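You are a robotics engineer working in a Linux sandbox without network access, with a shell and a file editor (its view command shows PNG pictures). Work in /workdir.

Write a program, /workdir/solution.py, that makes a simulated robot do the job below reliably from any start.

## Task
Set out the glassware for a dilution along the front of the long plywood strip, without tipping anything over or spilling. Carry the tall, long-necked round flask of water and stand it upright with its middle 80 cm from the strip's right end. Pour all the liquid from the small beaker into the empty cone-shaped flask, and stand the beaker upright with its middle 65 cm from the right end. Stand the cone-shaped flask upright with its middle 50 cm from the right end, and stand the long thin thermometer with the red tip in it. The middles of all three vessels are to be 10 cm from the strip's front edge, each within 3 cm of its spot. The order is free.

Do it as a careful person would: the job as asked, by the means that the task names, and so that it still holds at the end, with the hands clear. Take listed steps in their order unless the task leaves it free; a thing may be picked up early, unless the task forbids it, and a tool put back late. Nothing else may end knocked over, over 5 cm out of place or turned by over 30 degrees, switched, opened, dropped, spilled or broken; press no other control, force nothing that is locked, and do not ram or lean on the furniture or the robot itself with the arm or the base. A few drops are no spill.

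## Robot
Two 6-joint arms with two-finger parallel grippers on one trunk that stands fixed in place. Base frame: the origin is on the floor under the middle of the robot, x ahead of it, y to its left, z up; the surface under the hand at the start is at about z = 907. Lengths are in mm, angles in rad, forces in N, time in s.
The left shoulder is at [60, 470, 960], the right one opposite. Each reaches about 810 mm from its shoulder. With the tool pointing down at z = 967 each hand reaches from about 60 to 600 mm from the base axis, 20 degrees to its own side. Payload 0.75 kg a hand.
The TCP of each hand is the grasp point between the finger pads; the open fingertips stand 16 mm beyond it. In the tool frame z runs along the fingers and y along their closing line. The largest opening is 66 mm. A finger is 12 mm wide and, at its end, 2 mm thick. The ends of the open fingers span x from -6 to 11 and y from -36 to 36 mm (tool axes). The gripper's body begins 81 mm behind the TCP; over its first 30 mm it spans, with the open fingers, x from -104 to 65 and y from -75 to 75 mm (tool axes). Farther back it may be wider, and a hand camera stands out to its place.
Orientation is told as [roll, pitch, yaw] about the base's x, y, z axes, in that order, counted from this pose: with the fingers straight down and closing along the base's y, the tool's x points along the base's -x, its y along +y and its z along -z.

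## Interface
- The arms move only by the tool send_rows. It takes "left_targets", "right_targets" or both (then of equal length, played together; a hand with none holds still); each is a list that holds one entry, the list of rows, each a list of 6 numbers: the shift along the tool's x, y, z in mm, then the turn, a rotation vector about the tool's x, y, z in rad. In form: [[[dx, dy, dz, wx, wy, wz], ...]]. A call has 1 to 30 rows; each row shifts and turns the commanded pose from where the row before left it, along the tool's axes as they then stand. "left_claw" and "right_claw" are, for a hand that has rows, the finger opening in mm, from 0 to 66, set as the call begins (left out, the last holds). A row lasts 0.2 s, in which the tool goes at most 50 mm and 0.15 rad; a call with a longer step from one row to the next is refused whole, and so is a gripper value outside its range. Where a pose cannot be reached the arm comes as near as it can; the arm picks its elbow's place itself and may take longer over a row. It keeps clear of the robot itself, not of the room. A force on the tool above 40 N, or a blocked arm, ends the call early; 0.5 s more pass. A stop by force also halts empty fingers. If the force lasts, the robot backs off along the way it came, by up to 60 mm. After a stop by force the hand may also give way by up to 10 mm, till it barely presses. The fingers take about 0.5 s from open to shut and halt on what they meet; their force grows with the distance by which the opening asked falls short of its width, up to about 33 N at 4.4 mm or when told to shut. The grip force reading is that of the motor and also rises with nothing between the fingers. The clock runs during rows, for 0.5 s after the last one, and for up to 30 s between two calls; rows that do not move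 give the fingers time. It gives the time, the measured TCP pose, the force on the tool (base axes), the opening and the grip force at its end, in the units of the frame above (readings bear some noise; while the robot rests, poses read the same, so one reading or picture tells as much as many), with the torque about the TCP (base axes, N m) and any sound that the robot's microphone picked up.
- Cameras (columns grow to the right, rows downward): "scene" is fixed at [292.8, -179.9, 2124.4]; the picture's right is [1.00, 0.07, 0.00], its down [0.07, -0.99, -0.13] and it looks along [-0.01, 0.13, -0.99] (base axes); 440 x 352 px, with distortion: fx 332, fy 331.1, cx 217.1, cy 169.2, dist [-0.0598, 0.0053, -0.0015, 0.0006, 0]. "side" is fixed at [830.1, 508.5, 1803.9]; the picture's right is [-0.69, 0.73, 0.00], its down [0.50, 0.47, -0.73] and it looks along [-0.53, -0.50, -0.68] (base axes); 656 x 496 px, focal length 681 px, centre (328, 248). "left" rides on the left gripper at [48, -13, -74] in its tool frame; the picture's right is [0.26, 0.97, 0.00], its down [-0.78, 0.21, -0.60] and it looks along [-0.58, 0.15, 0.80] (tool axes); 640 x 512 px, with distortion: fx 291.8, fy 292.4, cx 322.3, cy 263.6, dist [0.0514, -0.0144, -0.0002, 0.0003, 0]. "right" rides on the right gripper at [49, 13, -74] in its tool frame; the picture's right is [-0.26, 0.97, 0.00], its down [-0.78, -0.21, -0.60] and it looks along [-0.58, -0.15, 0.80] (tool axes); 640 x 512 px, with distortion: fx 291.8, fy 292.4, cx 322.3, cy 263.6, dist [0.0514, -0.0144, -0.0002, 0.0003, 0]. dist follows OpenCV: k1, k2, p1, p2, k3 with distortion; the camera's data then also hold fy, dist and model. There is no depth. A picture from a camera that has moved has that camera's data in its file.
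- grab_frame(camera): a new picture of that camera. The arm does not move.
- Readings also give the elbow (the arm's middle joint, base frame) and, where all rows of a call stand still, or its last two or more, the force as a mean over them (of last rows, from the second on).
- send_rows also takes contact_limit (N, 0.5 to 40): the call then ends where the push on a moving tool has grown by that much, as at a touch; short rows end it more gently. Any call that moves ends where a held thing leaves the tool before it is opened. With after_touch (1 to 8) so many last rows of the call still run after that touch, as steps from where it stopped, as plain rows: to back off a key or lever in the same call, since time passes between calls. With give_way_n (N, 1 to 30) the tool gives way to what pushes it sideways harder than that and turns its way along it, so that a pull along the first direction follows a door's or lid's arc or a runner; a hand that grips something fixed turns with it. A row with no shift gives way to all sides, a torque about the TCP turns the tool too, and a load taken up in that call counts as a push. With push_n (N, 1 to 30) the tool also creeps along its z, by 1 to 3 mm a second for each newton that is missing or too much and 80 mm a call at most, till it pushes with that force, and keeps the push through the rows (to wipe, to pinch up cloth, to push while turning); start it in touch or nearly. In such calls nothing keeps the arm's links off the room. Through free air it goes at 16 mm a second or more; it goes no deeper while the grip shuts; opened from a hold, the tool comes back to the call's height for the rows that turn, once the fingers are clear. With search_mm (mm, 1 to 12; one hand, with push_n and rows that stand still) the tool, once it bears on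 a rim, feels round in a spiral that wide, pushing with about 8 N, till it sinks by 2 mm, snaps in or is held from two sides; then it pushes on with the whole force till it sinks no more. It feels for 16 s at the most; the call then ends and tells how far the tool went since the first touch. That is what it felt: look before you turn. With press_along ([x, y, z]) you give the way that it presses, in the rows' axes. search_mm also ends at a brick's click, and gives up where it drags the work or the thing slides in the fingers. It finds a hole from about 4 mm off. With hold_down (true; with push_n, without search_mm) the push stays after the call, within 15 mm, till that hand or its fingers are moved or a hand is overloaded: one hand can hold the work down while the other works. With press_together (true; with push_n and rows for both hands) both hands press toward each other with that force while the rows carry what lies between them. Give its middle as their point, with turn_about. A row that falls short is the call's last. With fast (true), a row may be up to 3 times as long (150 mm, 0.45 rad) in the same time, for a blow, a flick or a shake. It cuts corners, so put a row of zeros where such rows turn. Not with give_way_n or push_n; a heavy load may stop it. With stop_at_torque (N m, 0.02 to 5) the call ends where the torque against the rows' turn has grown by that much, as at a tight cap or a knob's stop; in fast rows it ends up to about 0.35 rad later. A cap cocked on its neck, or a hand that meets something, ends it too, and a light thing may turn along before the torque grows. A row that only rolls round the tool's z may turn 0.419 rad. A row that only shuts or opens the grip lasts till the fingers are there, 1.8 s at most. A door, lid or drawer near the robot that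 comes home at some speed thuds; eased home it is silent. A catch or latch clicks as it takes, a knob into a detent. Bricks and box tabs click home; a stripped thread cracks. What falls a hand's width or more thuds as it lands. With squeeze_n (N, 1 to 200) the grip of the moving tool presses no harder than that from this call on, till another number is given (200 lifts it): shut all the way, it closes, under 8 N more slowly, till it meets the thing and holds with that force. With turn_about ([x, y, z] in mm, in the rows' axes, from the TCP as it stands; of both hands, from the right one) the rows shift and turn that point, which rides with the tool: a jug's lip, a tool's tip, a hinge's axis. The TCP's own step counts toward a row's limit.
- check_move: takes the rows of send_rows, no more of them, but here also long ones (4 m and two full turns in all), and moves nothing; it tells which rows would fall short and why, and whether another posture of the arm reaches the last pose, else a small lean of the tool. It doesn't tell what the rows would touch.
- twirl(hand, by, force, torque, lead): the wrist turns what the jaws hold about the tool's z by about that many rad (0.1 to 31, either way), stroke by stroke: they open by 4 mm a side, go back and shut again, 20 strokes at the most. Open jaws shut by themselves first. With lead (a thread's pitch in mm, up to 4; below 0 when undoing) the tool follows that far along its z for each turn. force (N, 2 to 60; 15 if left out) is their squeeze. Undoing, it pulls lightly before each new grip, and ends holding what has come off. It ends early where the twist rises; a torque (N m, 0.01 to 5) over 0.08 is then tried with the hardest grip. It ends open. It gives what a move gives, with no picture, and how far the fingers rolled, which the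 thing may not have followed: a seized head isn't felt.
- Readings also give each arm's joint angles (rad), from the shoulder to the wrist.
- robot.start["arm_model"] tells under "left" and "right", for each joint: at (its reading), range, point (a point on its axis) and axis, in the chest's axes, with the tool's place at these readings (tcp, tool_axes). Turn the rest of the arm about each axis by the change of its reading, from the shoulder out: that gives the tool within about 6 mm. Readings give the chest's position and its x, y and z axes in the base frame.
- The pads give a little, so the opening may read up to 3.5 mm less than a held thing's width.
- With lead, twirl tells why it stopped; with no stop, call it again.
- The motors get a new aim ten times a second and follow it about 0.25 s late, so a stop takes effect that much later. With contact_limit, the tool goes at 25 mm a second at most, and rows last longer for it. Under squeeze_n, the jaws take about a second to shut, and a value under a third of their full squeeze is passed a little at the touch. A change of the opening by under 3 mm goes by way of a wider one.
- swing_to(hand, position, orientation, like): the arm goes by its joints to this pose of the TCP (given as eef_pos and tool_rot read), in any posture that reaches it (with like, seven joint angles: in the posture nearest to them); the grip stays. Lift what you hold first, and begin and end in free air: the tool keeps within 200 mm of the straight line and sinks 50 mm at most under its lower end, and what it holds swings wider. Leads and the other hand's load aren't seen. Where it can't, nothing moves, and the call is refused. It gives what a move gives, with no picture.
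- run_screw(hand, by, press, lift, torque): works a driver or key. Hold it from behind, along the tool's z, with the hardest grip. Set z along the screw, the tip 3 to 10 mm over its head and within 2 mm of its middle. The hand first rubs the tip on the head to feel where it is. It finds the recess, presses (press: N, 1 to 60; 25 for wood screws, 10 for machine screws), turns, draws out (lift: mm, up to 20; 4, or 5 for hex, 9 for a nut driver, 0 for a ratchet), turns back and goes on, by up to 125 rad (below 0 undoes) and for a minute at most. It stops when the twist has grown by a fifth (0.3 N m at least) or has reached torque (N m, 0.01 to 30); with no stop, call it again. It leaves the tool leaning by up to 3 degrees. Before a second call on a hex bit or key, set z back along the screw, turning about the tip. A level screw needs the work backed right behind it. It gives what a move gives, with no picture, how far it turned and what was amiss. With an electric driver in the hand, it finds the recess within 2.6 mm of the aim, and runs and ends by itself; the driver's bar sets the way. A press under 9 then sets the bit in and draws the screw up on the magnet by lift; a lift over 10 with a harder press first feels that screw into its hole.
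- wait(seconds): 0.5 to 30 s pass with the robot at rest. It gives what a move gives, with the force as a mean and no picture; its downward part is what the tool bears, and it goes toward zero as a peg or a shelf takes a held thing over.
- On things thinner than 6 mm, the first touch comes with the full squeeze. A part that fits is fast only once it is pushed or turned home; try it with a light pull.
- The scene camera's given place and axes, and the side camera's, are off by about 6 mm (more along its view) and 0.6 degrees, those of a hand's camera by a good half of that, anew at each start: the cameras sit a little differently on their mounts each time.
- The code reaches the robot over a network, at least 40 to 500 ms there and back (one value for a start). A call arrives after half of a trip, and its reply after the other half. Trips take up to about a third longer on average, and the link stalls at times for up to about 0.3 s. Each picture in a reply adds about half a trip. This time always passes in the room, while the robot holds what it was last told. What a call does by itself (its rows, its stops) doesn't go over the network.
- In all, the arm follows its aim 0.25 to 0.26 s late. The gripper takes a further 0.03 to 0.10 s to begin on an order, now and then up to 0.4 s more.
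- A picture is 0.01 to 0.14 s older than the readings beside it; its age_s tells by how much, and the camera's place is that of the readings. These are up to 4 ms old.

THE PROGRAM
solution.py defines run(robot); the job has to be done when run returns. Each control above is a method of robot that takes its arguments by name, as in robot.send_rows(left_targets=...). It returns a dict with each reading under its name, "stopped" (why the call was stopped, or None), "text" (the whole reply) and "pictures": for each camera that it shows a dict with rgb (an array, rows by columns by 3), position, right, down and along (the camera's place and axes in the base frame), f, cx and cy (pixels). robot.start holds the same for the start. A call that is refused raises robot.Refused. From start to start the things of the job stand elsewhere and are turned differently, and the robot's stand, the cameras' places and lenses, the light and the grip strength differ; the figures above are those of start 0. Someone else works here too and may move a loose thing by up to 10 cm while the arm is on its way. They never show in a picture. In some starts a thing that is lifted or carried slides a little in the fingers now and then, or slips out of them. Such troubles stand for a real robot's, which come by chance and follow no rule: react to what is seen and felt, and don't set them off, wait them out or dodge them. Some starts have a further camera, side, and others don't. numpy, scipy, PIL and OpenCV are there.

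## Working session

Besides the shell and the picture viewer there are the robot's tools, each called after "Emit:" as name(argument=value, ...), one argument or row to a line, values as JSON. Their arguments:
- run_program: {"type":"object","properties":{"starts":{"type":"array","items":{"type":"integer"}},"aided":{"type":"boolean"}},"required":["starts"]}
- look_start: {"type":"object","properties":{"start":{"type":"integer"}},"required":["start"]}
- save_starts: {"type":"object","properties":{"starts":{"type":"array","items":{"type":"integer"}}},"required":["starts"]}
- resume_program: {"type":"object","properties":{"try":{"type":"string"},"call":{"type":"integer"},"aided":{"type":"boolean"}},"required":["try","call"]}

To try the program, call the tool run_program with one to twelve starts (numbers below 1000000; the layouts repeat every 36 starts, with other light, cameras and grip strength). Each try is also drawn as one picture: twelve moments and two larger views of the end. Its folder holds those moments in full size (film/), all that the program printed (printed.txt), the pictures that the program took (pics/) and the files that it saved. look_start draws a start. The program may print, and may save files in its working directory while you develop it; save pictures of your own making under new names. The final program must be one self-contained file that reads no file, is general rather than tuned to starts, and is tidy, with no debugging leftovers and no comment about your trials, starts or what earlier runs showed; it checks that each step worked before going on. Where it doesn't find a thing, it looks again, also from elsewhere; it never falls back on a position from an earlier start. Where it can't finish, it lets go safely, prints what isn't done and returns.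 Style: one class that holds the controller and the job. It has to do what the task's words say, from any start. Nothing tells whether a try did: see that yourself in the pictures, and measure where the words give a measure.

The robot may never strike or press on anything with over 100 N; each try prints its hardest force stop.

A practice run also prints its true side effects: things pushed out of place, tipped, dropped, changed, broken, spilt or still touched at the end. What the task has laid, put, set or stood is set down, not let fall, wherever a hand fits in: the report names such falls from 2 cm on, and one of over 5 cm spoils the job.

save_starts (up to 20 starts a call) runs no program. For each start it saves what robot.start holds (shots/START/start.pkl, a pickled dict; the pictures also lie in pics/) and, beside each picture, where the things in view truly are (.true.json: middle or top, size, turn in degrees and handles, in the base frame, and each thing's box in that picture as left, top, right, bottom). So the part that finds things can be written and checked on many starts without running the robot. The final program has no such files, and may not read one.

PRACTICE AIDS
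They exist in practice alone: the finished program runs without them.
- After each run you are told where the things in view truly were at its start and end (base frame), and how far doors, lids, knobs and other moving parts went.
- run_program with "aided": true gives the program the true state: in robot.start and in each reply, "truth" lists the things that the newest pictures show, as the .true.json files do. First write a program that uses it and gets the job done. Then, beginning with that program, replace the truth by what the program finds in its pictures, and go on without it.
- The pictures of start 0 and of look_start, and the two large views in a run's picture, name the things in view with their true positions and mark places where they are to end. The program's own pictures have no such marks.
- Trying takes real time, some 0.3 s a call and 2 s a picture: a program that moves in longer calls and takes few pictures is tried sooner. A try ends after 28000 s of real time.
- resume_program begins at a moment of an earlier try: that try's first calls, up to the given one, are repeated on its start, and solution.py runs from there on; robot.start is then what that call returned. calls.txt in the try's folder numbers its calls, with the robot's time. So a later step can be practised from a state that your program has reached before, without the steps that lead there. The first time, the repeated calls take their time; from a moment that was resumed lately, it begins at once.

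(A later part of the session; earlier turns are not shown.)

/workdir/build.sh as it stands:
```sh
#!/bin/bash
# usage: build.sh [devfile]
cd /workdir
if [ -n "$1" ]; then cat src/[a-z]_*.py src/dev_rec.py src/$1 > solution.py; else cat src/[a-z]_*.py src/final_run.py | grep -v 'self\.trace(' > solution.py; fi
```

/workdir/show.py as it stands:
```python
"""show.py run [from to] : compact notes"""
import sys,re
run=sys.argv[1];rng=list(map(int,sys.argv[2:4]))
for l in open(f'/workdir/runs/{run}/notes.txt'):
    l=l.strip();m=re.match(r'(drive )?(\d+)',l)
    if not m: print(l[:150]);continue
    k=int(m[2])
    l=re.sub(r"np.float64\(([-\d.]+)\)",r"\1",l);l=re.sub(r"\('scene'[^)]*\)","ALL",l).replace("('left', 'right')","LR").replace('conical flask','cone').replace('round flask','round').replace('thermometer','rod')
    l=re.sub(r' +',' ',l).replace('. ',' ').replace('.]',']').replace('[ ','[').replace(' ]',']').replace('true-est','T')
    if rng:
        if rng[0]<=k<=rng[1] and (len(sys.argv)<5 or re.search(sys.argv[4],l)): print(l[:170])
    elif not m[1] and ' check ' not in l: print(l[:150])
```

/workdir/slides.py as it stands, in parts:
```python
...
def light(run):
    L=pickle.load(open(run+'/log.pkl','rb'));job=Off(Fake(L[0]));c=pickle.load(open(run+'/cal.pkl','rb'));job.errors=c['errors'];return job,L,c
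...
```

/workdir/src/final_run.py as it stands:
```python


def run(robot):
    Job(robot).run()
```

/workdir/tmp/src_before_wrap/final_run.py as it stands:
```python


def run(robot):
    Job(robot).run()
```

Emit:
run_program(
  starts=[40,51,54,61,64,67,68,72,77,81,83,84],
  aided=true,
)

```text
start 40: the program ran to its end; ended at 400 s after 310 calls; force stops 0; side effects: none; picture: runs/016_start40/film.png
truly, at the start (base frame, mm): small beaker middle [394.0, -48.0, 944.0], turned 161.0 degrees; conical flask middle [325.0, -194.0, 979.0], turned 63.0 degrees; plywood front strip top [371.0, 15.0, 907.0], turned -90.0 degrees; measuring flask middle [326.0, 232.0, 1012.0], turned 35.0 degrees; lab thermometer middle [389.0, -419.0, 912.0], turned 105.0 degrees; white data connector middle [514.0, -518.0, 910.0], turned -85.0 degrees; paper label middle [651.0, 405.0, 921.0], turned -90.0 degrees
truly, at the end (base frame, mm): small beaker middle [341.0, 30.0, 944.0], turned 158.0 degrees; conical flask middle [343.0, -119.0, 979.0], turned 66.0 degrees; plywood front strip top [371.0, 15.0, 907.0], turned -90.0 degrees; measuring flask middle [338.0, 180.0, 1012.0], turned 28.0 degrees; lab thermometer middle [346.0, -129.0, 1060.0], turned -57.0 degrees; white data connector middle [514.0, -518.0, 910.0], turned -85.0 degrees; paper label middle [651.0, 405.0, 921.0], turned -90.0 degrees
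truly, parts that move: stir knob turns from 0 (shut) to 270 (open) degrees: 0 at the start, 0 to 0 on the way, 0 at the end; heat knob turns from 0 (shut) to 270 (open) degrees: 0 at the start, 0 to 0 on the way, 0 at the end; hotplate power switch turns from -12 (shut) to 12 (open) degrees: 12 at the start, 12 to 12 on the way, 12 at the end
scenario ['laydown']
Setback: back
The glassware is set out.

start 51: the program ran to its end; ended at 391 s after 285 calls; force stops 0; side effects: none; picture: runs/016_start51/film.png
truly, at the start (base frame, mm): small beaker middle [497.0, 139.0, 944.0], turned 91.0 degrees; conical flask middle [395.0, -125.0, 979.0], turned -151.0 degrees; plywood front strip top [371.0, 65.0, 907.0], turned -90.0 degrees; measuring flask middle [426.0, 431.0, 1012.0], turned 173.0 degrees; lab thermometer middle [417.0, -369.0, 912.0], turned 103.0 degrees; white data connector middle [514.0, -468.0, 910.0], turned -85.0 degrees; paper label middle [651.0, 455.0, 921.0], turned -90.0 degrees
truly, at the end (base frame, mm): small beaker middle [338.0, 76.0, 944.0], turned 2.0 degrees; conical flask middle [339.0, -72.0, 979.0], turned -137.0 degrees; plywood front strip top [371.0, 65.0, 907.0], turned -90.0 degrees; measuring flask middle [336.0, 227.0, 1012.0], turned 132.0 degrees; lab thermometer middle [345.0, -81.0, 1061.0], turned -41.0 degrees; white data connector middle [514.0, -468.0, 910.0], turned -85.0 degrees; paper label middle [651.0, 455.0, 921.0], turned -90.0 degrees
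truly, parts that move: hotplate power switch turns from -12 (shut) to 12 (open) degrees: 12 at the start, 12 to 12 on the way, 12 at the end; stir knob turns from 0 (shut) to 270 (open) degrees: 0 at the start, 0 to 0 on the way, 0 at the end; heat knob turns from 0 (shut) to 270 (open) degrees: 0 at the start, 0 to 0 on the way, 0 at the end; chromatograph power switch turns from -12 (shut) to 12 (open) degrees: 12 at the start, 12 to 12 on the way, 12 at the end; clamp jaw turns from -3 (shut) to 25 (open) degrees: -0.8 at the start, -0.8 to -0.8 on the way, -0.8 at the end
scenario ['giveup']
Not done: the beaker is not emptied into the conical flask.
Not done: the beaker does not stand where it should.
Not done: the round flask does not stand where it should.
Not done: the thermometer does not stand where it should.
Not done: the final check of where everything stands.
Setback: resume
The glassware is set out.

start 54: the program ran to its end; ended at 401 s after 231 calls; force stops 0; side effects: none; picture: runs/016_start54/film.png
truly, at the start (base frame, mm): small beaker middle [559.0, 224.0, 944.0], turned 106.0 degrees; conical flask middle [571.0, -15.0, 979.0], turned -50.0 degrees; plywood front strip top [471.0, 165.0, 907.0], turned -90.0 degrees; measuring flask middle [484.0, 337.0, 1012.0], turned -61.0 degrees; lab thermometer middle [408.0, -226.0, 912.0], turned -128.0 degrees; white data connector middle [614.0, -368.0, 910.0], turned -85.0 degrees
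truly, at the end (base frame, mm): small beaker middle [439.0, 175.0, 944.0], turned 14.0 degrees; conical flask middle [442.0, 29.0, 979.0], turned -44.0 degrees; plywood front strip top [471.0, 165.0, 907.0], turned -90.0 degrees; measuring flask middle [435.0, 327.0, 1012.0], turned -67.0 degrees; lab thermometer middle [435.0, 37.0, 1061.0], turned 123.0 degrees; white data connector middle [615.0, -372.0, 910.0], turned -85.0 degrees
truly, parts that move: stir knob turns from 0 (shut) to 270 (open) degrees: 0 at the start, 0 to 0 on the way, 0 at the end; heat knob turns from 0 (shut) to 270 (open) degrees: 0 at the start, 0 to 0 on the way, 0 at the end; hotplate power switch turns from -12 (shut) to 12 (open) degrees: 12 at the start, 12 to 12 on the way, 12 at the end
scenario ['']
Setback: not where it was: thermometer
The glassware is set out.

start 61: the program ran to its end; ended at 352 s after 264 calls; force stops 0; side effects: none; picture: runs/016_start61/film.png
truly, at the start (base frame, mm): small beaker middle [444.0, 191.0, 944.0], turned 134.0 degrees; conical flask middle [434.0, -4.0, 979.0], turned -40.0 degrees; plywood front strip top [421.0, 115.0, 907.0], turned -90.0 degrees; measuring flask middle [354.0, 325.0, 1012.0], turned 113.0 degrees; lab thermometer middle [402.0, -269.0, 912.0], turned 7.0 degrees; white data connector middle [564.0, -418.0, 910.0], turned -85.0 degrees
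truly, at the end (base frame, mm): small beaker middle [392.0, 126.0, 944.0], turned 133.0 degrees; conical flask middle [389.0, -24.0, 979.0], turned -44.0 degrees; plywood front strip top [421.0, 115.0, 907.0], turned -90.0 degrees; measuring flask middle [387.0, 275.0, 1012.0], turned 103.0 degrees; lab thermometer middle [378.0, -22.0, 1060.0], turned 166.0 degrees; white data connector middle [564.0, -418.0, 910.0], turned -85.0 degrees
truly, parts that move: hotplate power switch turns from -12 (shut) to 12 (open) degrees: 12 at the start, 12 to 12 on the way, 12 at the end; stir knob turns from 0 (shut) to 270 (open) degrees: 0 at the start, 0 to 0 on the way, 0 at the end; heat knob turns from 0 (shut) to 270 (open) degrees: 0 at the start, 0 to 0 on the way, 0 at the end
scenario ['']
The glassware is set out.

start 64: the program ran to its end; ended at 335 s after 202 calls; force stops 0; side effects: none; picture: runs/016_start64/film.png
truly, at the start (base frame, mm): small beaker middle [528.0, 159.0, 944.0], turned -128.0 degrees; conical flask middle [476.0, -27.0, 979.0], turned 108.0 degrees; plywood front strip top [421.0, 115.0, 907.0], turned -90.0 degrees; measuring flask middle [360.0, 354.0, 1012.0], turned 125.0 degrees; lab thermometer middle [376.0, -273.0, 912.0], turned 110.0 degrees; white data connector middle [564.0, -418.0, 910.0], turned -85.0 degrees
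truly, at the end (base frame, mm): small beaker middle [389.0, 125.0, 944.0], turned 166.0 degrees; conical flask middle [389.0, -22.0, 979.0], turned 121.0 degrees; plywood front strip top [421.0, 115.0, 907.0], turned -90.0 degrees; measuring flask middle [386.0, 273.0, 1012.0], turned 110.0 degrees; lab thermometer middle [391.0, -33.0, 1061.0], turned -76.0 degrees; white data connector middle [564.0, -418.0, 910.0], turned -85.0 degrees
truly, parts that move: stir knob turns from 0 (shut) to 270 (open) degrees: 0 at the start, 0 to 0 on the way, 0 at the end; heat knob turns from 0 (shut) to 270 (open) degrees: 0 at the start, 0 to 0 on the way, 0 at the end; hotplate power switch turns from -12 (shut) to 12 (open) degrees: 12 at the start, 12 to 12 on the way, 12 at the end
scenario ['']
The glassware is set out.

start 67: the program ran to its end; ended at 334 s after 244 calls; force stops 0; side effects: none; picture: runs/016_start67/film.png
truly, at the start (base frame, mm): small beaker middle [434.0, -18.0, 944.0], turned -17.0 degrees; conical flask middle [518.0, -187.0, 979.0], turned -132.0 degrees; plywood front strip top [471.0, 65.0, 907.0], turned -90.0 degrees; measuring flask middle [542.0, 338.0, 1012.0], turned 22.0 degrees; lab thermometer middle [423.0, -327.0, 912.0], turned -92.0 degrees; white data connector middle [614.0, -468.0, 910.0], turned -85.0 degrees
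truly, at the end (base frame, mm): small beaker middle [437.0, 77.0, 944.0], turned -23.0 degrees; conical flask middle [439.0, -72.0, 979.0], turned -116.0 degrees; plywood front strip top [471.0, 65.0, 907.0], turned -90.0 degrees; measuring flask middle [436.0, 231.0, 1012.0], turned -1.0 degrees; lab thermometer middle [436.0, -62.0, 1061.0], turned 97.0 degrees; white data connector middle [614.0, -468.0, 910.0], turned -85.0 degrees
truly, parts that move: heat knob turns from 0 (shut) to 270 (open) degrees: 0 at the start, 0 to 0 on the way, 0 at the end; stir knob turns from 0 (shut) to 270 (open) degrees: 0 at the start, 0 to 0 on the way, 0 at the end; hotplate power switch turns from -12 (shut) to 12 (open) degrees: 12 at the start, 12 to 12 on the way, 12 at the end; clamp jaw turns from -3 (shut) to 25 (open) degrees: -0.8 at the start, -0.8 to -0.8 on the way, -0.8 at the end
scenario ['']
The glassware is set out.

start 68: the program ran to its end; ended at 294 s after 221 calls; force stops 0; side effects: none; picture: runs/016_start68/film.png
truly, at the start (base frame, mm): small beaker middle [429.0, 226.0, 944.0], turned 109.0 degrees; conical flask middle [411.0, -44.0, 979.0], turned -66.0 degrees; plywood front strip top [421.0, 215.0, 907.0], turned -90.0 degrees; measuring flask middle [462.0, 377.0, 1012.0], turned -38.0 degrees; lab thermometer middle [392.0, -232.0, 912.0], turned 40.0 degrees; white data connector middle [564.0, -318.0, 910.0], turned -85.0 degrees
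truly, at the end (base frame, mm): small beaker middle [389.0, 225.0, 944.0], turned 66.0 degrees; conical flask middle [391.0, 74.0, 979.0], turned -59.0 degrees; plywood front strip top [421.0, 215.0, 907.0], turned -90.0 degrees; measuring flask middle [390.0, 376.0, 1012.0], turned -36.0 degrees; lab thermometer middle [389.0, 63.0, 1061.0], turned -111.0 degrees; white data connector middle [564.0, -318.0, 910.0], turned -85.0 degrees
truly, parts that move: stir knob turns from 0 (shut) to 270 (open) degrees: 0 at the start, 0 to 0 on the way, 0 at the end; heat knob turns from 0 (shut) to 270 (open) degrees: 0 at the start, 0 to 0 on the way, 0 at the end; hotplate power switch turns from -12 (shut) to 12 (open) degrees: 12 at the start, 12 to 12 on the way, 12 at the end
scenario ['']
The glassware is set out.

start 72: the program ran to its end; ended at 287 s after 221 calls; force stops 0; side effects: none; picture: runs/016_start72/film.png
truly, at the start (base frame, mm): small beaker middle [478.0, 29.0, 944.0], turned -59.0 degrees; conical flask middle [371.0, -74.0, 979.0], turned 88.0 degrees; plywood front strip top [371.0, 65.0, 907.0], turned -90.0 degrees; measuring flask middle [354.0, 334.0, 1012.0], turned -52.0 degrees; lab thermometer middle [395.0, -349.0, 912.0], turned 87.0 degrees; white data connector middle [514.0, -468.0, 910.0], turned -85.0 degrees; paper label middle [651.0, 455.0, 921.0], turned -90.0 degrees
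truly, at the end (base frame, mm): small beaker middle [338.0, 73.0, 944.0], turned -84.0 degrees; conical flask middle [341.0, -75.0, 979.0], turned 97.0 degrees; plywood front strip top [371.0, 65.0, 907.0], turned -90.0 degrees; measuring flask middle [339.0, 225.0, 1012.0], turned -73.0 degrees; lab thermometer middle [342.0, -85.0, 1061.0], turned -78.0 degrees; white data connector middle [514.0, -468.0, 910.0], turned -85.0 degrees; paper label middle [651.0, 455.0, 921.0], turned -90.0 degrees
truly, parts that move: hotplate power switch turns from -12 (shut) to 12 (open) degrees: 12 at the start, 12 to 12 on the way, 12 at the end; stir knob turns from 0 (shut) to 270 (open) degrees: 0 at the start, 0 to 0 on the way, 0 at the end; heat knob turns from 0 (shut) to 270 (open) degrees: 0 at the start, 0 to 0 on the way, 0 at the end
scenario ['']
The glassware is set out.

start 77: the program ran to its end; ended at 323 s after 263 calls; force stops 0; side effects: none; picture: runs/016_start77/film.png
truly, at the start (base frame, mm): small beaker middle [420.0, 34.0, 944.0], turned 102.0 degrees; conical flask middle [419.0, -80.0, 979.0], turned -155.0 degrees; plywood front strip top [421.0, 115.0, 907.0], turned -90.0 degrees; measuring flask middle [361.0, 312.0, 1012.0], turned 7.0 degrees; lab thermometer middle [398.0, -295.0, 912.0], turned -62.0 degrees; white data connector middle [564.0, -418.0, 910.0], turned -85.0 degrees
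truly, at the end (base frame, mm): small beaker middle [390.0, 127.0, 944.0], turned 104.0 degrees; conical flask middle [389.0, -23.0, 979.0], turned -142.0 degrees; plywood front strip top [421.0, 115.0, 907.0], turned -90.0 degrees; measuring flask middle [388.0, 274.0, 1012.0], turned -1.0 degrees; lab thermometer middle [383.0, -14.0, 1060.0], turned 113.0 degrees; white data connector middle [564.0, -418.0, 910.0], turned -85.0 degrees
truly, parts that move: stir knob turns from 0 (shut) to 270 (open) degrees: 0 at the start, 0 to 0 on the way, 0 at the end; hotplate power switch turns from -12 (shut) to 12 (open) degrees: 12 at the start, 12 to 12 on the way, 12 at the end; heat knob turns from 0 (shut) to 270 (open) degrees: 0 at the start, 0 to 0 on the way, 0 at the end
scenario ['']
The glassware is set out.

start 81: the program ran to its end; ended at 345 s after 241 calls; force stops 0; side effects: none; picture: runs/016_start81/film.png
truly, at the start (base frame, mm): small beaker middle [494.0, 17.0, 944.0], turned 62.0 degrees; conical flask middle [354.0, -82.0, 979.0], turned -18.0 degrees; plywood front strip top [371.0, 65.0, 907.0], turned -90.0 degrees; measuring flask middle [312.0, 276.0, 1012.0], turned 175.0 degrees; lab thermometer middle [390.0, -349.0, 912.0], turned -87.0 degrees; white data connector middle [514.0, -468.0, 910.0], turned -85.0 degrees; paper label middle [651.0, 455.0, 921.0], turned -90.0 degrees
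truly, at the end (base frame, mm): small beaker middle [340.0, 77.0, 944.0], turned 114.0 degrees; conical flask middle [339.0, -73.0, 979.0], turned -11.0 degrees; plywood front strip top [371.0, 65.0, 907.0], turned -90.0 degrees; measuring flask middle [338.0, 228.0, 1012.0], turned 176.0 degrees; lab thermometer middle [329.0, -71.0, 1061.0], turned 162.0 degrees; white data connector middle [514.0, -468.0, 910.0], turned -85.0 degrees; paper label middle [651.0, 455.0, 921.0], turned -90.0 degrees
truly, parts that move: hotplate power switch turns from -12 (shut) to 12 (open) degrees: 12 at the start, 12 to 12 on the way, 12 at the end; stir knob turns from 0 (shut) to 270 (open) degrees: 0 at the start, 0 to 0 on the way, 0 at the end; heat knob turns from 0 (shut) to 270 (open) degrees: 0 at the start, 0 to 0 on the way, 0 at the end
scenario ['']
The glassware is set out.

start 83: the program ran to its end; ended at 441 s after 262 calls; force stops 0; side effects: none; picture: runs/016_start83/film.png
truly, at the start (base frame, mm): small beaker middle [453.0, 83.0, 944.0], turned -153.0 degrees; conical flask middle [434.0, -99.0, 979.0], turned -153.0 degrees; plywood front strip top [421.0, 65.0, 907.0], turned -90.0 degrees; measuring flask middle [342.0, 318.0, 1012.0], turned 19.0 degrees; lab thermometer middle [452.0, -356.0, 912.0], turned 63.0 degrees; white data connector middle [564.0, -468.0, 910.0], turned -85.0 degrees
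truly, at the end (base frame, mm): small beaker middle [390.0, 76.0, 944.0], turned -155.0 degrees; conical flask middle [388.0, -75.0, 979.0], turned -150.0 degrees; plywood front strip top [421.0, 65.0, 907.0], turned -90.0 degrees; measuring flask middle [388.0, 226.0, 1012.0], turned 11.0 degrees; lab thermometer middle [392.0, -65.0, 1060.0], turned 76.0 degrees; white data connector middle [564.0, -468.0, 910.0], turned -85.0 degrees
truly, parts that move: hotplate power switch turns from -12 (shut) to 12 (open) degrees: 12 at the start, 12 to 12 on the way, 12 at the end; stir knob turns from 0 (shut) to 270 (open) degrees: 0 at the start, 0 to 0 on the way, 0 at the end; heat knob turns from 0 (shut) to 270 (open) degrees: 0 at the start, 0 to 0 on the way, 0 at the end
scenario ['']
The glassware is set out.

start 84: the program ran to its end; ended at 314 s after 202 calls; force stops 0; side effects: none; picture: runs/016_start84/film.png
truly, at the start (base frame, mm): small beaker middle [383.0, 80.0, 944.0], turned -92.0 degrees; conical flask middle [408.0, -80.0, 979.0], turned -73.0 degrees; plywood front strip top [421.0, 15.0, 907.0], turned -90.0 degrees; measuring flask middle [482.0, 334.0, 1012.0], turned -120.0 degrees; lab thermometer middle [357.0, -358.0, 912.0], turned 80.0 degrees; white data connector middle [564.0, -518.0, 910.0], turned -85.0 degrees
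truly, at the end (base frame, mm): small beaker middle [390.0, 28.0, 944.0], turned -118.0 degrees; conical flask middle [389.0, -121.0, 979.0], turned -75.0 degrees; plywood front strip top [421.0, 15.0, 907.0], turned -90.0 degrees; measuring flask middle [387.0, 177.0, 1012.0], turned -151.0 degrees; lab thermometer middle [396.0, -130.0, 1060.0], turned -65.0 degrees; white data connector middle [564.0, -518.0, 910.0], turned -85.0 degrees
truly, parts that move: hotplate power switch turns from -12 (shut) to 12 (open) degrees: 12 at the start, 12 to 12 on the way, 12 at the end; heat knob turns from 0 (shut) to 270 (open) degrees: 0 at the start, 0 to 0 on the way, 0 at the end; stir knob turns from 0 (shut) to 270 (open) degrees: 0 at the start, 0 to 0 on the way, 0 at the end; clamp jaw turns from -3 (shut) to 25 (open) degrees: -0.8 at the start, -0.8 to -0.8 on the way, -0.8 at the end
scenario ['']
The glassware is set out.
```

```bash
cd /workdir; export OMP_NUM_THREADS=1 OPENBLAS_NUM_THREADS=1; python slides.py runs/016_* 2>&1 | grep -v "mean force" | cut -c1-160 | head -20; python show.py 016_start54 | grep -B3 -A5 SETBACK; for r in runs/01[3-6]_*; do python show.py ${r#runs/} | awk -v r=${r#runs/} '$1>33 && $3=="find"{print r, $0}' ; done | grep -v '015_start4[23578]\|015_start50' | cut -c1-130; python - <<'EOF'
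from slides import *
job,L,c=light('runs/016_start54');last={}
for k,x in enumerate(L):
    for o in x.get('truth',[]):
        if x.get('pictures') and ('connector' in o['name'] or 'thermo' in o['name']) and last.get(o['name'])!=o['centre'] and k<205: print(k,o['name'],o['centre'],o['yaw']);last[o['name']]=o['centre']
EOF
```

```text
016_start54 90 92 beaker held 10s [ 5.  8. -1.] foot 18.0 tilt 0 49.5
016_start54 170 172 thermometer MOVED [ 42. -48.   0.] foot -2.0 tilt 31 
016_start54 172 173 thermometer MOVED [ 11. -29.   0.] foot -2.0 tilt 29 
149 254s hold round [2 -1 4] [-0 -2 0] 0.27 0.25 0.28 T [3 3 -0]
162 274s STEP rod right 0 False
179 306s find rod 5 [594.57 -263.26 910.44] [0.11, 0.21, 0.13, 0.14] T [64 -72 2]
179 306s SETBACK not where it was: rod
185 319s STEP rod right 0 False
214 369s hold rod [-1 -2 -0] [-0 0 0] 0.3 0.29 0.3 T [6 2 -1]
218 374s hold rod [-1 -2 1] [-0 0 -0] 0.31 0.31 0.31 T [6 3 -1]
222 379s hold rod [-1 -3 1] [-0 0 -0] 0.29 0.3 0.3 T [5 2 -1]
231 399s stands 0.7 0.91
014_start15 97 128s find rod 6 [453.2 -510.73 911.05] [0.32, 0.24, 0.09, 0.09] T [-1 -4 1]
014_start15 107 144s find rod 6 [453.2 -510.73 911.05] [0.34, 0.26, 0.1, 0.09] T [-1 -4 1]
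014_start3 77 106s find beaker 6 [449.23 9.82 906.5] [0.07, 0.43, 0.15, 0.1] T [5 35 2]
015_start46 151 245s find cone 6 [526.18 -255.55 908.03] [0.3, 0.25, 0.16, 0.08] T [1 1 -2]
016_start54 179 306s find rod 5 [594.57 -263.26 910.44] [0.11, 0.21, 0.13, 0.14] T [64 -72 2]
016_start67 139 198s find rod 8 [424.96 -175.39 911.84] [0.21, 0.13, 0.15, 0.07] T [1 -0 0]
0 lab thermometer [408.0, -226.0, 912.0] -128.0
0 white data connector [614.0, -368.0, 910.0] -85.0
57 white wire connector [758.0, 177.0, 872.0] -60.0
172 lab thermometer [450.0, -274.0, 912.0] -151.0
173 lab thermometer [461.0, -303.0, 912.0] -164.0
173 white data connector [615.0, -372.0, 910.0] -86.0
175 lab thermometer [461.0, -302.0, 912.0] -164.0
```

View /workdir/runs/016_start54/film.png

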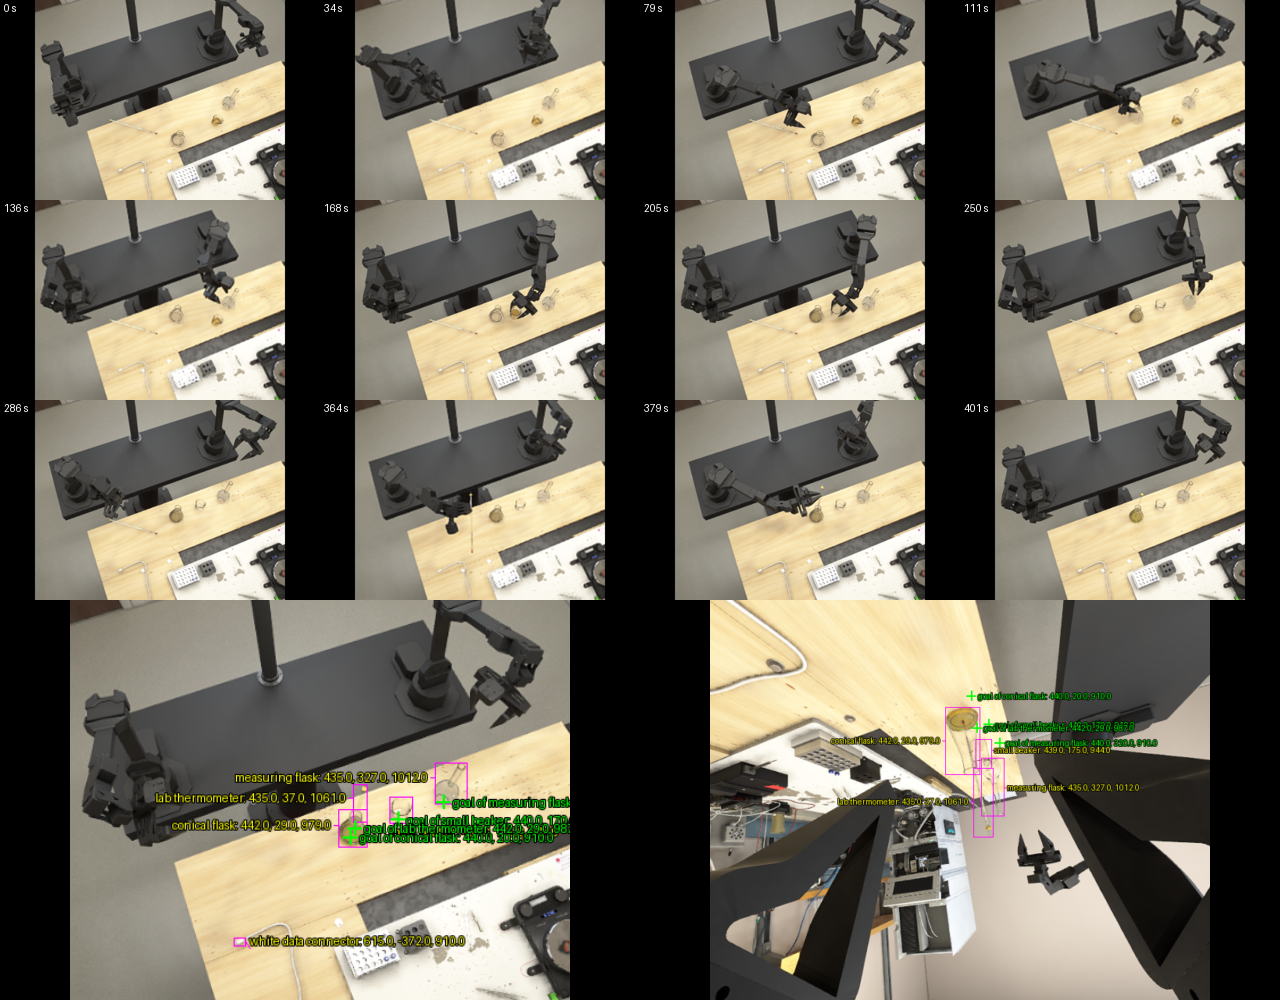

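```bash
cd /workdir && ./build.sh && wc -l solution.py && grep -n -i "truth\|open(\|pickle\|trace" solution.py | head; python -c "import solution" && cat solution.py | sed -n 1,420p
```

```text
1395 solution.py
"""Sets out the glassware for a dilution along the front of the plywood strip.

The arms first look over the bench. Those pictures calibrate joints and cameras and show where
the strip and the glassware are. Then the job is planned and done step by step, with a new look
before each grasp and after each release. Lengths are in mm, angles in rad, poses are 4 x 4
matrices in the base frame.
"""
from itertools import islice, product
from types import SimpleNamespace

import cv2
import numpy as np
from scipy.spatial.transform import Rotation

DEG = np.pi / 180
UP = np.array([0.0, 0.0, 1.0])
HANDS = ("left", "right")
SIDE = {"left": -1, "right": 1}
OTHER = {"left": "right", "right": "left"}

# Arm: axis and link of each joint, and how far the soft joints stay behind their command.
JOINT_AXES = (2, 1, 1, 2, 1, 2)
LINKS = np.array([[0, 0, 0], [59.55, 0, 300], [0, 0, 200], [0, 0, 100], [0, 0, 70], [0, 0, 129.7]])
LINK_WEIGHTS = np.array([0, 7.8, 3.1, 4.0, 1.1, 6.9])
SAG_PER_NM = np.array([0, 3.3, 1.6, 10, 6, 0]) * 1e-3
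DEAD_BAND = np.array([2.3, 9.7, 5.3, 2.2, 2.3, 2.0]) * 1e-3
DEAD_BAND_PER_SAG = 0.45
OPEN, SQUEEZE = 66.0, 30.0

# Postures of the right arm, high over the bench; the left arm takes their mirror image.
REST = (0.0, -0.3, 1.3, 0.0, 1.95, 0.0)
SURVEY = (REST, (0.1, 0.33, 0.87, 1.1, 2.02, -1.0), (0.9, 0.2, 0.95, -0.8, 2.0, -1.8),
          (0.9, 0.0, 1.05, 0.0, 2.0, 0.9), (0.8, -0.3, 1.4, -0.2, 1.2, 2.7),
          (0.1, 0.22, 0.86, 0.4, 1.63, 2.2), (0.3, -0.4, 1.4, 0.5, 1.6, 2.1))
# The change of posture that raises a hand.
RAISE = np.array([0, -0.5, -0.5, 0, 0, 0])
# Places from which a free hand watches: ahead of its shoulder, inward of it, and over the table.
POSTS = np.array([(270, 0, 350), (170, 170, 350), (430, 30, 310)])
HAND_CAMERA = np.array([48, 0, -74])

# The things of the job:
#   outline, rings  pairs of height and radius
#   inset           how far inside the outline the glass shows its edge
#   plain           the support in pictures that it takes to find the thing at a new place;
#                   at its old place DOUBT less will do
#   grip, width     the height at which the fingers take it, and the opening that they then read
#   dips            how steeply the fingers may point, in degrees
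#   spot            its distance from the strip's right end when the job is done
ROUND, BEAKER, CONE, ROD = "round flask", "beaker", "conical flask", "thermometer"
VESSELS = (CONE, BEAKER, ROUND)
THINGS = {
    CONE: SimpleNamespace(
        outline=np.array([(0, 36), (3, 40.5), (8, 42), (14, 41), (103, 17), (140, 17),
                          (145, 19.5)]),
        rings=((144, 17.5), (0.5, 30.7)), inset=1.3, plain=0.28, grip=122.0, width=34.0,
        dips=(45, 55, 35, 10), spot=500.0),
    BEAKER: SimpleNamespace(
        outline=np.array([(0, 24.5), (4, 25.3), (67, 25.3), (72, 27.3)]),
        rings=((72, 26.8), (0.5, 24.3)), inset=0.1, plain=0.27, grip=28.0, width=49.0,
        dips=(40, 48), spot=650.0),
    ROUND: SimpleNamespace(
        outline=np.array([(0, 20), (8, 28), (18, 33.5), (28, 36), (38, 36), (48, 33), (58, 28.5),
                          (70, 21), (82, 13.5), (95, 10.3), (205, 10.3), (210, 12)]),
        rings=((209.5, 10.8), (33, 35.5)), inset=1.7, plain=0.23, grip=172.0, width=21.0,
        dips=(45, 55, 35, 20), spot=800.0),
    ROD: SimpleNamespace(outline=np.array([(0, 3.7), (300, 3.7)]), rings=(), inset=1.0, plain=0.2,
                         grip=200.0, width=9.5),
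}
DOUBT = 0.08
FROM_FRONT, STRIP_DEPTH = 100.0, 290.0
# Along the thermometer: the middle of the red tip and of the yellow collar.
MARKS = (7.5, 280.0)

# Boxes around the gripper's rail and cameras, wrist, forearm and upper arm: the frame of the arm
# that each rides on, and two corners.
ARM_BOXES = ((6, (-32, -76, -140), (32, 76, -75)), (6, (-106, -31, -140), (66, 31, -68)),
             (6, (-45, -45, -225), (45, 45, -140)), (2, (-35, -35, 0), (35, 35, 300)),
             (1, (-30, -40, 0), (85, 40, 330)))
# Sections of a finger: place along the tool's z, half width, thickness.
FINGER = np.array([(16, 6.5, 3), (0, 11, 11), (-12, 14, 17), (-24, 17, 23), (-36, 21, 30),
                   (-48, 24, 36), (-75, 26, 40)])
# What a plan should keep to, from the best down to the least that will do: the room around arm and
# load, the least bend of wrist and elbow, and the heights at which a vessel may pass over things.
CARES = [SimpleNamespace(room=room, wrist=wrist, elbow=elbow, heights=heights)
         for room, wrist, elbow, heights in (
             (30, 0.35, 0.87, ()), (30, 0.35, 0.76, ()), (22, 0.3, 0.65, ()),
             (18, 0.28, 0.6, (0, 110)), (8, 0.22, 0.5, (0, 110, 180, 245)))]
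# Heights over the table of a carried vessel and of an empty hand, and the slide in the fingers
# after which a path is planned anew.
LIFT, HOVER, SLID = 18.0, 260.0, 10.0

# Pouring: the beaker's tilt, and its lip's place past the middle of the flask's mouth and over it.
POUR = np.array([(0, -65, 30), (30, -28, 27), (48, -6, 25), (60, -2, 19), (75, -2.5, 14),
                 (90, -2.5, 10), (115, 0, 10)]) * [DEG, 1, 1]
TILTS = np.linspace(0, POUR[-1, 0], 31)
# The tilt up to which nothing runs out, and the pace beyond it in mm a row.
DRY_TILT, POUR_PACE = 48 * DEG, 6.5

# How often the same setback may come, and how many stages the job may take, before it gives up.
PATIENCE, STAGES = 6, 60


def frame(rotation=np.eye(3), position=(0, 0, 0)):
    rotation, position = np.asarray(rotation, float), np.asarray(position, float)
    pose = np.zeros(np.broadcast_shapes(rotation.shape[:-2], position.shape[:-1]) + (4, 4))
    pose[..., :3, :3], pose[..., :3, 3], pose[..., 3, 3] = rotation, position, 1
    return pose


def turn(vector):
    return Rotation.from_rotvec(vector).as_matrix()


def turn_of(pose):
    return Rotation.from_matrix(pose[..., :3, :3]).as_rotvec()


def about(vector, point):
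    """The motion that turns by a rotation vector about a point."""
    rotation = turn(vector)
    return frame(rotation, point - rotation @ point)


def shifted(pose, shift):
    return frame(pose[..., :3, :3], pose[..., :3, 3] + shift)


def carry(pose, points):
    """Points given in a pose's frame (or in many poses' frames), told in the frame above."""
    return points @ np.swapaxes(pose[..., :3, :3], -1, -2) + pose[..., None, :3, 3]


def norm(vectors):
    return np.linalg.norm(vectors, axis=-1)


def unit(vectors):
    return vectors / (norm(vectors)[..., None] + 1e-12)


def heading(yaw):
    return np.stack([np.cos(yaw), np.sin(yaw), np.zeros_like(yaw)], -1)


def attitude(yaw, dip, roll=0.0):
    """Tool axes with the fingers along a yaw, dipped below level and rolled about themselves."""
    return Rotation.from_euler("ZYZ", [yaw, np.pi / 2 + dip, roll]).as_matrix()


def line(*poses):
    """Poses in short steps along straight lines through the given ones."""
    steps = [poses[0][None]]
    for a, b in zip(poses, poses[1:]):
        shift, twist = b[:3, 3] - a[:3, 3], turn_of(b @ np.linalg.inv(a))
        share = np.linspace(0, 1, int(max(norm(shift) / 12, norm(twist) / 0.07)) + 2)[1:, None]
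        steps.append(frame(turn(share * twist) @ a[:3, :3], a[:3, 3] + share * shift))
    return np.concatenate(steps)


def joint_line(*postures):
    steps = [np.array(postures[:1])]
    for a, b in zip(postures, postures[1:]):
        steps.append(np.linspace(a, b, int(np.abs(b - a).max() / 0.04) + 2)[1:])
    return np.concatenate(steps)


def sample(image, pixels):
    """Values of an image at pixel positions; zero outside of it."""
    flat = pixels.reshape(-1, 2).astype(np.float32)
    rows = np.resize(flat, (len(flat) // 512 + 1, 512, 2))
    values = cv2.remap(image, rows, None, cv2.INTER_LINEAR).reshape((-1,) + image.shape[2:])
    return values[:len(flat)].reshape(pixels.shape[:-1] + image.shape[2:])


def grid(*axes):
    return np.stack(np.meshgrid(*axes, indexing="ij"), -1)


def blurred(image, sigma):
    return cv2.GaussianBlur(image, (0, 0), max(sigma, 0.3))


class Setback(Exception):
    """A step did not work out; the job looks again and goes on from what it finds."""


class Job:
    def __init__(self, robot):
        self.robot = robot
        self.reading = robot.start
        model, chest = robot.start["arm_model"], np.array(robot.start["chest position"])
        self.shoulder = {h: chest + model[h]["point"][1] for h in HANDS}
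        self.limits = np.delete(model["right"]["range"], 2, 0) + [0.11, -0.11]
        self.table = 907.0
        # Errors of each arm: base turn and shift, joint offsets, camera mount turn and shift.
        self.errors = {h: np.zeros(18) for h in HANDS}
        self.aim = {h: self.joints(h) - self.sag(h, self.joints(h)) for h in HANDS}
        self.sense = {h: np.zeros(6) for h in HANDS}
        self.trim = {h: np.zeros(6) for h in HANDS}
        self.cameras = tuple(robot.start["pictures"])
        self.views, self.matches = [], []
        # Poses of the things, with z from foot to top, and the spots at which the vessels end.
        self.place, self.goal = {}, {}
        self.strip = None
        self.care = CARES[0]
        self.setbacks, self.chance = [], np.random.default_rng(0)
        self.lost = set(THINGS)
        self.held = None
        self.poured = self.inserted = False

    # ------------------------------------------------------------------ kinematics

    def joints(self, hand):
        """Joint readings, counted the same way round for both arms."""
        return self.mirrored(hand, np.delete(self.reading[hand + "_joint angles"], 2))

    @staticmethod
    def mirrored(hand, posture):
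        return np.array(posture) * [SIDE[hand], 1, 1, SIDE[hand], 1, SIDE[hand]]

    def chain(self, hand, q):
        """Frames of the six joints and of the tool of an arm without errors."""
        q = np.asarray(q)
        rotation, position, frames = np.eye(3), self.shoulder[hand], []
        for j, (axis, link) in enumerate(zip(JOINT_AXES, LINKS)):
            rotation = rotation @ turn(q[..., j, None] * np.eye(3)[axis])
            frames.append(frame(rotation, position))
            position = position + rotation @ link
        return np.array(frames + [frame(rotation, position)])

    def base_error(self, hand):
        return shifted(about(self.errors[hand][:3], self.shoulder[hand]), self.errors[hand][3:6])

    def true_chain(self, hand, q):
        return self.base_error(hand) @ self.chain(hand, q + self.errors[hand][6:12])

    def tool(self, hand, q=None):
        """Where the tool truly is, now or at the given joint readings."""
        return self.true_chain(hand, self.joints(hand) if q is None else q)[-1]

    def postures(self, hand, poses, like=None):
        """Joint readings that lead the tool smoothly through poses, or None if there are none."""
        poses = np.linalg.inv(self.base_error(hand)) @ poses.reshape(-1, 4, 4)
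        wrist = poses[:, :3, 3] - LINKS[4:, 2].sum() * poses[:, :3, 2] - self.shoulder[hand]
        upper, fore, crook = norm(LINKS[1]), LINKS[2:4, 2].sum(), np.arctan2(*LINKS[1, ::2])
        reach, radius = norm(wrist), norm(wrist[:, :2])
        if reach.max() > 0.985 * (upper + fore) or radius.min() < 90 or reach.min() < 170:
            return None
        bend = np.arccos((reach ** 2 - upper ** 2 - fore ** 2) / (2 * upper * fore))
        lean = (np.arctan2(radius, wrist[:, 2])
                - np.arctan2(fore * np.sin(bend), upper + fore * np.cos(bend)))
        waist = np.arctan2(wrist[:, 1], wrist[:, 0])
        forearm = Rotation.from_euler("ZY", np.c_[waist, lean + bend]).as_matrix()
        r = np.swapaxes(forearm, 1, 2) @ poses[:, :3, :3]
        q = np.c_[waist, lean - crook, bend + crook, np.arctan2(r[:, 1, 2], r[:, 0, 2]),
                  np.arccos(np.clip(r[:, 2, 2], -1, 1)), np.arctan2(r[:, 2, 1], -r[:, 2, 0])]
        flipped = q * [1, 1, 1, 1, -1, 1] - np.pi * np.sign(q) * [0, 0, 0, 1, 0, 1]
        if like is not None and norm(flipped[0] - like) < norm(q[0] - like):
            q = flipped
        q = q - self.errors[hand][6:12]
        within = (q > self.limits[:, 0]).all() and (q < self.limits[:, 1]).all()
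        smooth = np.abs(np.diff(q, axis=0)).max(initial=0) < 0.5 and np.abs(q[:, 4]).min() > 0.15
        return q if within and smooth else None

    # ------------------------------------------------------------------ motion

    def sag(self, hand, q):
        """How far the arm's own weight pulls each joint off its command."""
        frames = self.chain(hand, q)
        points = frames[..., :3, 3]
        centres = (points[:-1] + points[1:]) / 2
        torques = [sum(LINK_WEIGHTS[k] * np.cross(UP, centres[k] - points[j]) for k in range(j, 6))
                   * frames[j, ..., :3, axis] for j, axis in enumerate(JOINT_AXES)]
        return np.sum(torques, -1).T / 1000 * SAG_PER_NM

    def progress(self, hand, path, pace):
        """Rows that it takes to each point of a path, at a pace in mm a row."""
        poses = self.chain(hand, path)[-1]
        steps = np.linalg.inv(poses[:-1]) @ poses[1:]
        size = np.max([norm(steps[:, :3, 3]), 280 * norm(turn_of(steps)),
                       160 * np.abs(np.diff(path, axis=0)).max(1)], 0)
        return np.r_[0, np.cumsum(size / pace + 1e-6)]

    def aims(self, hand, wanted):
        """Commands, ahead by friction and sag, that make the joints pass the wanted readings."""
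        senses = []
        for step in np.diff(wanted, axis=0):
            self.sense[hand] = np.clip(self.sense[hand] + step / 1e-3, -1, 1)
            senses.append(self.sense[hand])
        sag = self.sag(hand, wanted[1:])
        friction = (DEAD_BAND + DEAD_BAND_PER_SAG * np.abs(sag)) * senses
        return wanted[1:] - sag + friction - self.trim[hand]

    def send(self, aims, **options):
        """Plays joint commands as rows; rows that would be too long are split."""
        aims = {h: np.vstack([self.aim[h], a]) for h, a in aims.items()}
        while True:
            poses = {h: self.chain(h, a)[-1] for h, a in aims.items()}
            steps = {h: np.linalg.inv(p[:-1]) @ p[1:] for h, p in poses.items()}
            rows = {h: np.c_[s[:, :3, 3], turn_of(s)].round(6) for h, s in steps.items()}
            long = np.flatnonzero(np.any([(norm(r[:, :3]) > 49) | (norm(r[:, 3:]) > 0.147)
                                          for r in rows.values()], 0))
            if not len(long):
                break
            aims = {h: np.insert(a, long + 1, (a[long] + a[long + 1]) / 2, 0)
                    for h, a in aims.items()}
        count = len(next(iter(rows.values())))
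        for part in np.array_split(np.arange(count), -(-count // 30)):
            targets = {h + "_targets": [r[part].tolist()] for h, r in rows.items()}
            self.reading = self.robot.send_rows(**targets, **options)
            for hand in aims:
                self.aim[hand] = aims[hand][part[-1] + 1]
            trouble = self.reading["stopped"] or next(
                (key for key in self.reading if "out of reach" in key), None)
            if trouble:
                for hand in aims:
                    self.aim[hand], self.trim[hand] = self.joints(hand), np.zeros(6)
                raise Setback(f"a move ended early: {trouble}")

    def drive(self, paths, pace=32.0):
        """Moves one arm or both along paths of joint readings, starting and ending gently."""
        paths = {h: np.vstack([self.joints(h), p]) for h, p in paths.items()}
        progress = {h: self.progress(h, p, pace) for h, p in paths.items()}
        count = int(np.ceil(max(p[-1] for p in progress.values()))) + 2
        speed = np.minimum(np.minimum(np.arange(1, count + 1), np.arange(count, 0, -1)), 3)
        share = np.r_[0, np.cumsum(speed)] / speed.sum()
        aims = {}
        for hand, path in paths.items():
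            wanted = [np.interp(share * progress[hand][-1], progress[hand], j) for j in path.T]
            aims[hand] = self.aims(hand, np.transpose(wanted))
        self.send(aims)
        for hand, path in paths.items():
            self.trim[hand] = np.clip(self.trim[hand] + 0.6 * (self.joints(hand) - path[-1]),
                                      -0.04, 0.04)

    def reach(self, hand, poses):
        """The joints' path from where they are through some poses."""
        path = self.postures(hand, poses, self.joints(hand))
        if path is None or np.abs(path[0] - self.joints(hand)).max() > 0.5:
            raise Setback("a pose is out of reach")
        return path

    def move(self, hand, *poses, pace=20.0, within=None):
        """Moves the tool along straight lines and, if asked, corrects where it came to rest."""
        path = self.reach(hand, line(self.tool(hand), *poses)[1:])
        self.drive({hand: path}, pace)
        for _ in range(3 if within else 0):
            if norm((self.tool(hand) - poses[-1])[:3, 3]) < within:
                break
            self.drive({hand: path[-1:]}, 4.0)

    def fingers(self, hand, opening, rows=4, **options):
        self.send({hand: [self.aim[hand]] * rows}, **{hand + "_claw": float(opening)}, **options)
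        return self.opening(hand)

    def opening(self, hand):
        return self.reading[hand + "_grip_width"]

    # ------------------------------------------------------------------ cameras

    @staticmethod
    def camera_pose(picture):
        u, _, vt = np.linalg.svd(np.array([picture["right"], picture["down"], picture["along"]]).T)
        return frame(u @ vt, picture["position"])

    def look(self, camera):
        """Takes a picture and tells where its camera truly was."""
        picture = self.robot.grab_frame(camera=camera)["pictures"][camera]
        lens = np.array([[picture["f"], 0, picture["cx"]],
                         [0, picture.get("fy", picture["f"]), picture["cy"]], [0, 0, 1]])
        view = SimpleNamespace(
            camera=camera, rgb=np.ascontiguousarray(picture["rgb"], np.uint8), lens=lens,
            dist=np.array(picture.get("dist", np.zeros(5)), float), read=self.camera_pose(picture),
            q={h: self.joints(h) for h in HANDS}, opening={h: self.opening(h) for h in HANDS},
            slack=np.zeros(6), edges={}, depth=None)
        if camera not in HANDS:
            view.slack = next((v.slack for v in self.views if v.camera == camera), view.slack)
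        view.pose = self.corrected(view)
        return view

    def corrected(self, view, errors=None):
        pose = view.read
        if view.camera in HANDS:
            hand, q = view.camera, view.q[view.camera]
            errors = self.errors[hand] if errors is None else errors
            base = shifted(about(errors[:3], self.shoulder[hand]), errors[3:6])
            read, true = self.chain(hand, [q, q + errors[6:12]])[-1]
            mount = frame(turn(errors[12:15]), errors[15:])
            pose = base @ true @ np.linalg.inv(read) @ pose @ mount
        return frame(turn(view.slack[:3]) @ pose[:3, :3], pose[:3, 3] + view.slack[3:])

    @staticmethod
    def project(view, points):
        local = (points - view.pose[:3, 3]) @ view.pose[:3, :3]
        x, y = np.moveaxis(local[..., :2] / np.maximum(local[..., 2:], 1e-3), -1, 0)
        k1, k2, p1, p2, k3 = view.dist
        r2 = x * x + y * y
        gain = 1 + r2 * (k1 + r2 * (k2 + r2 * k3))
        bent = np.stack([x * gain + 2 * p1 * x * y + p2 * (r2 + 2 * x * x),
                         y * gain + p1 * (r2 + 2 * y * y) + 2 * p2 * x * y], -1)
        pixels = bent * np.diag(view.lens)[:2] + view.lens[:2, 2]
        return np.where((r2 < 2.6)[..., None], pixels, -1e3)

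    @staticmethod
    def rays(view, pixels):
        """Directions through pixels, in the camera's axes."""
        flat = cv2.undistortPoints(np.array(pixels, float).reshape(-1, 1, 2), view.lens, view.dist)
        return unit(np.c_[flat[:, 0], np.ones(len(flat))])

    # ------------------------------------------------------------------ calibration

    @staticmethod
    def wooden(rgb):
        red, green, blue = np.moveaxis(rgb.astype(np.float32), -1, 0)
        return (red > 120) & (green > 0.68 * red) & (green < 1.1 * red) & (blue < 0.88 * green)

    def remember(self, view):
        """Adds a view to those that calibrate the robot, and matches it with them."""
        grey = cv2.cvtColor(view.rgb, cv2.COLOR_RGB2GRAY)
        keys, marks = cv2.SIFT_create(1800, contrastThreshold=0.01).detectAndCompute(grey, None)
```

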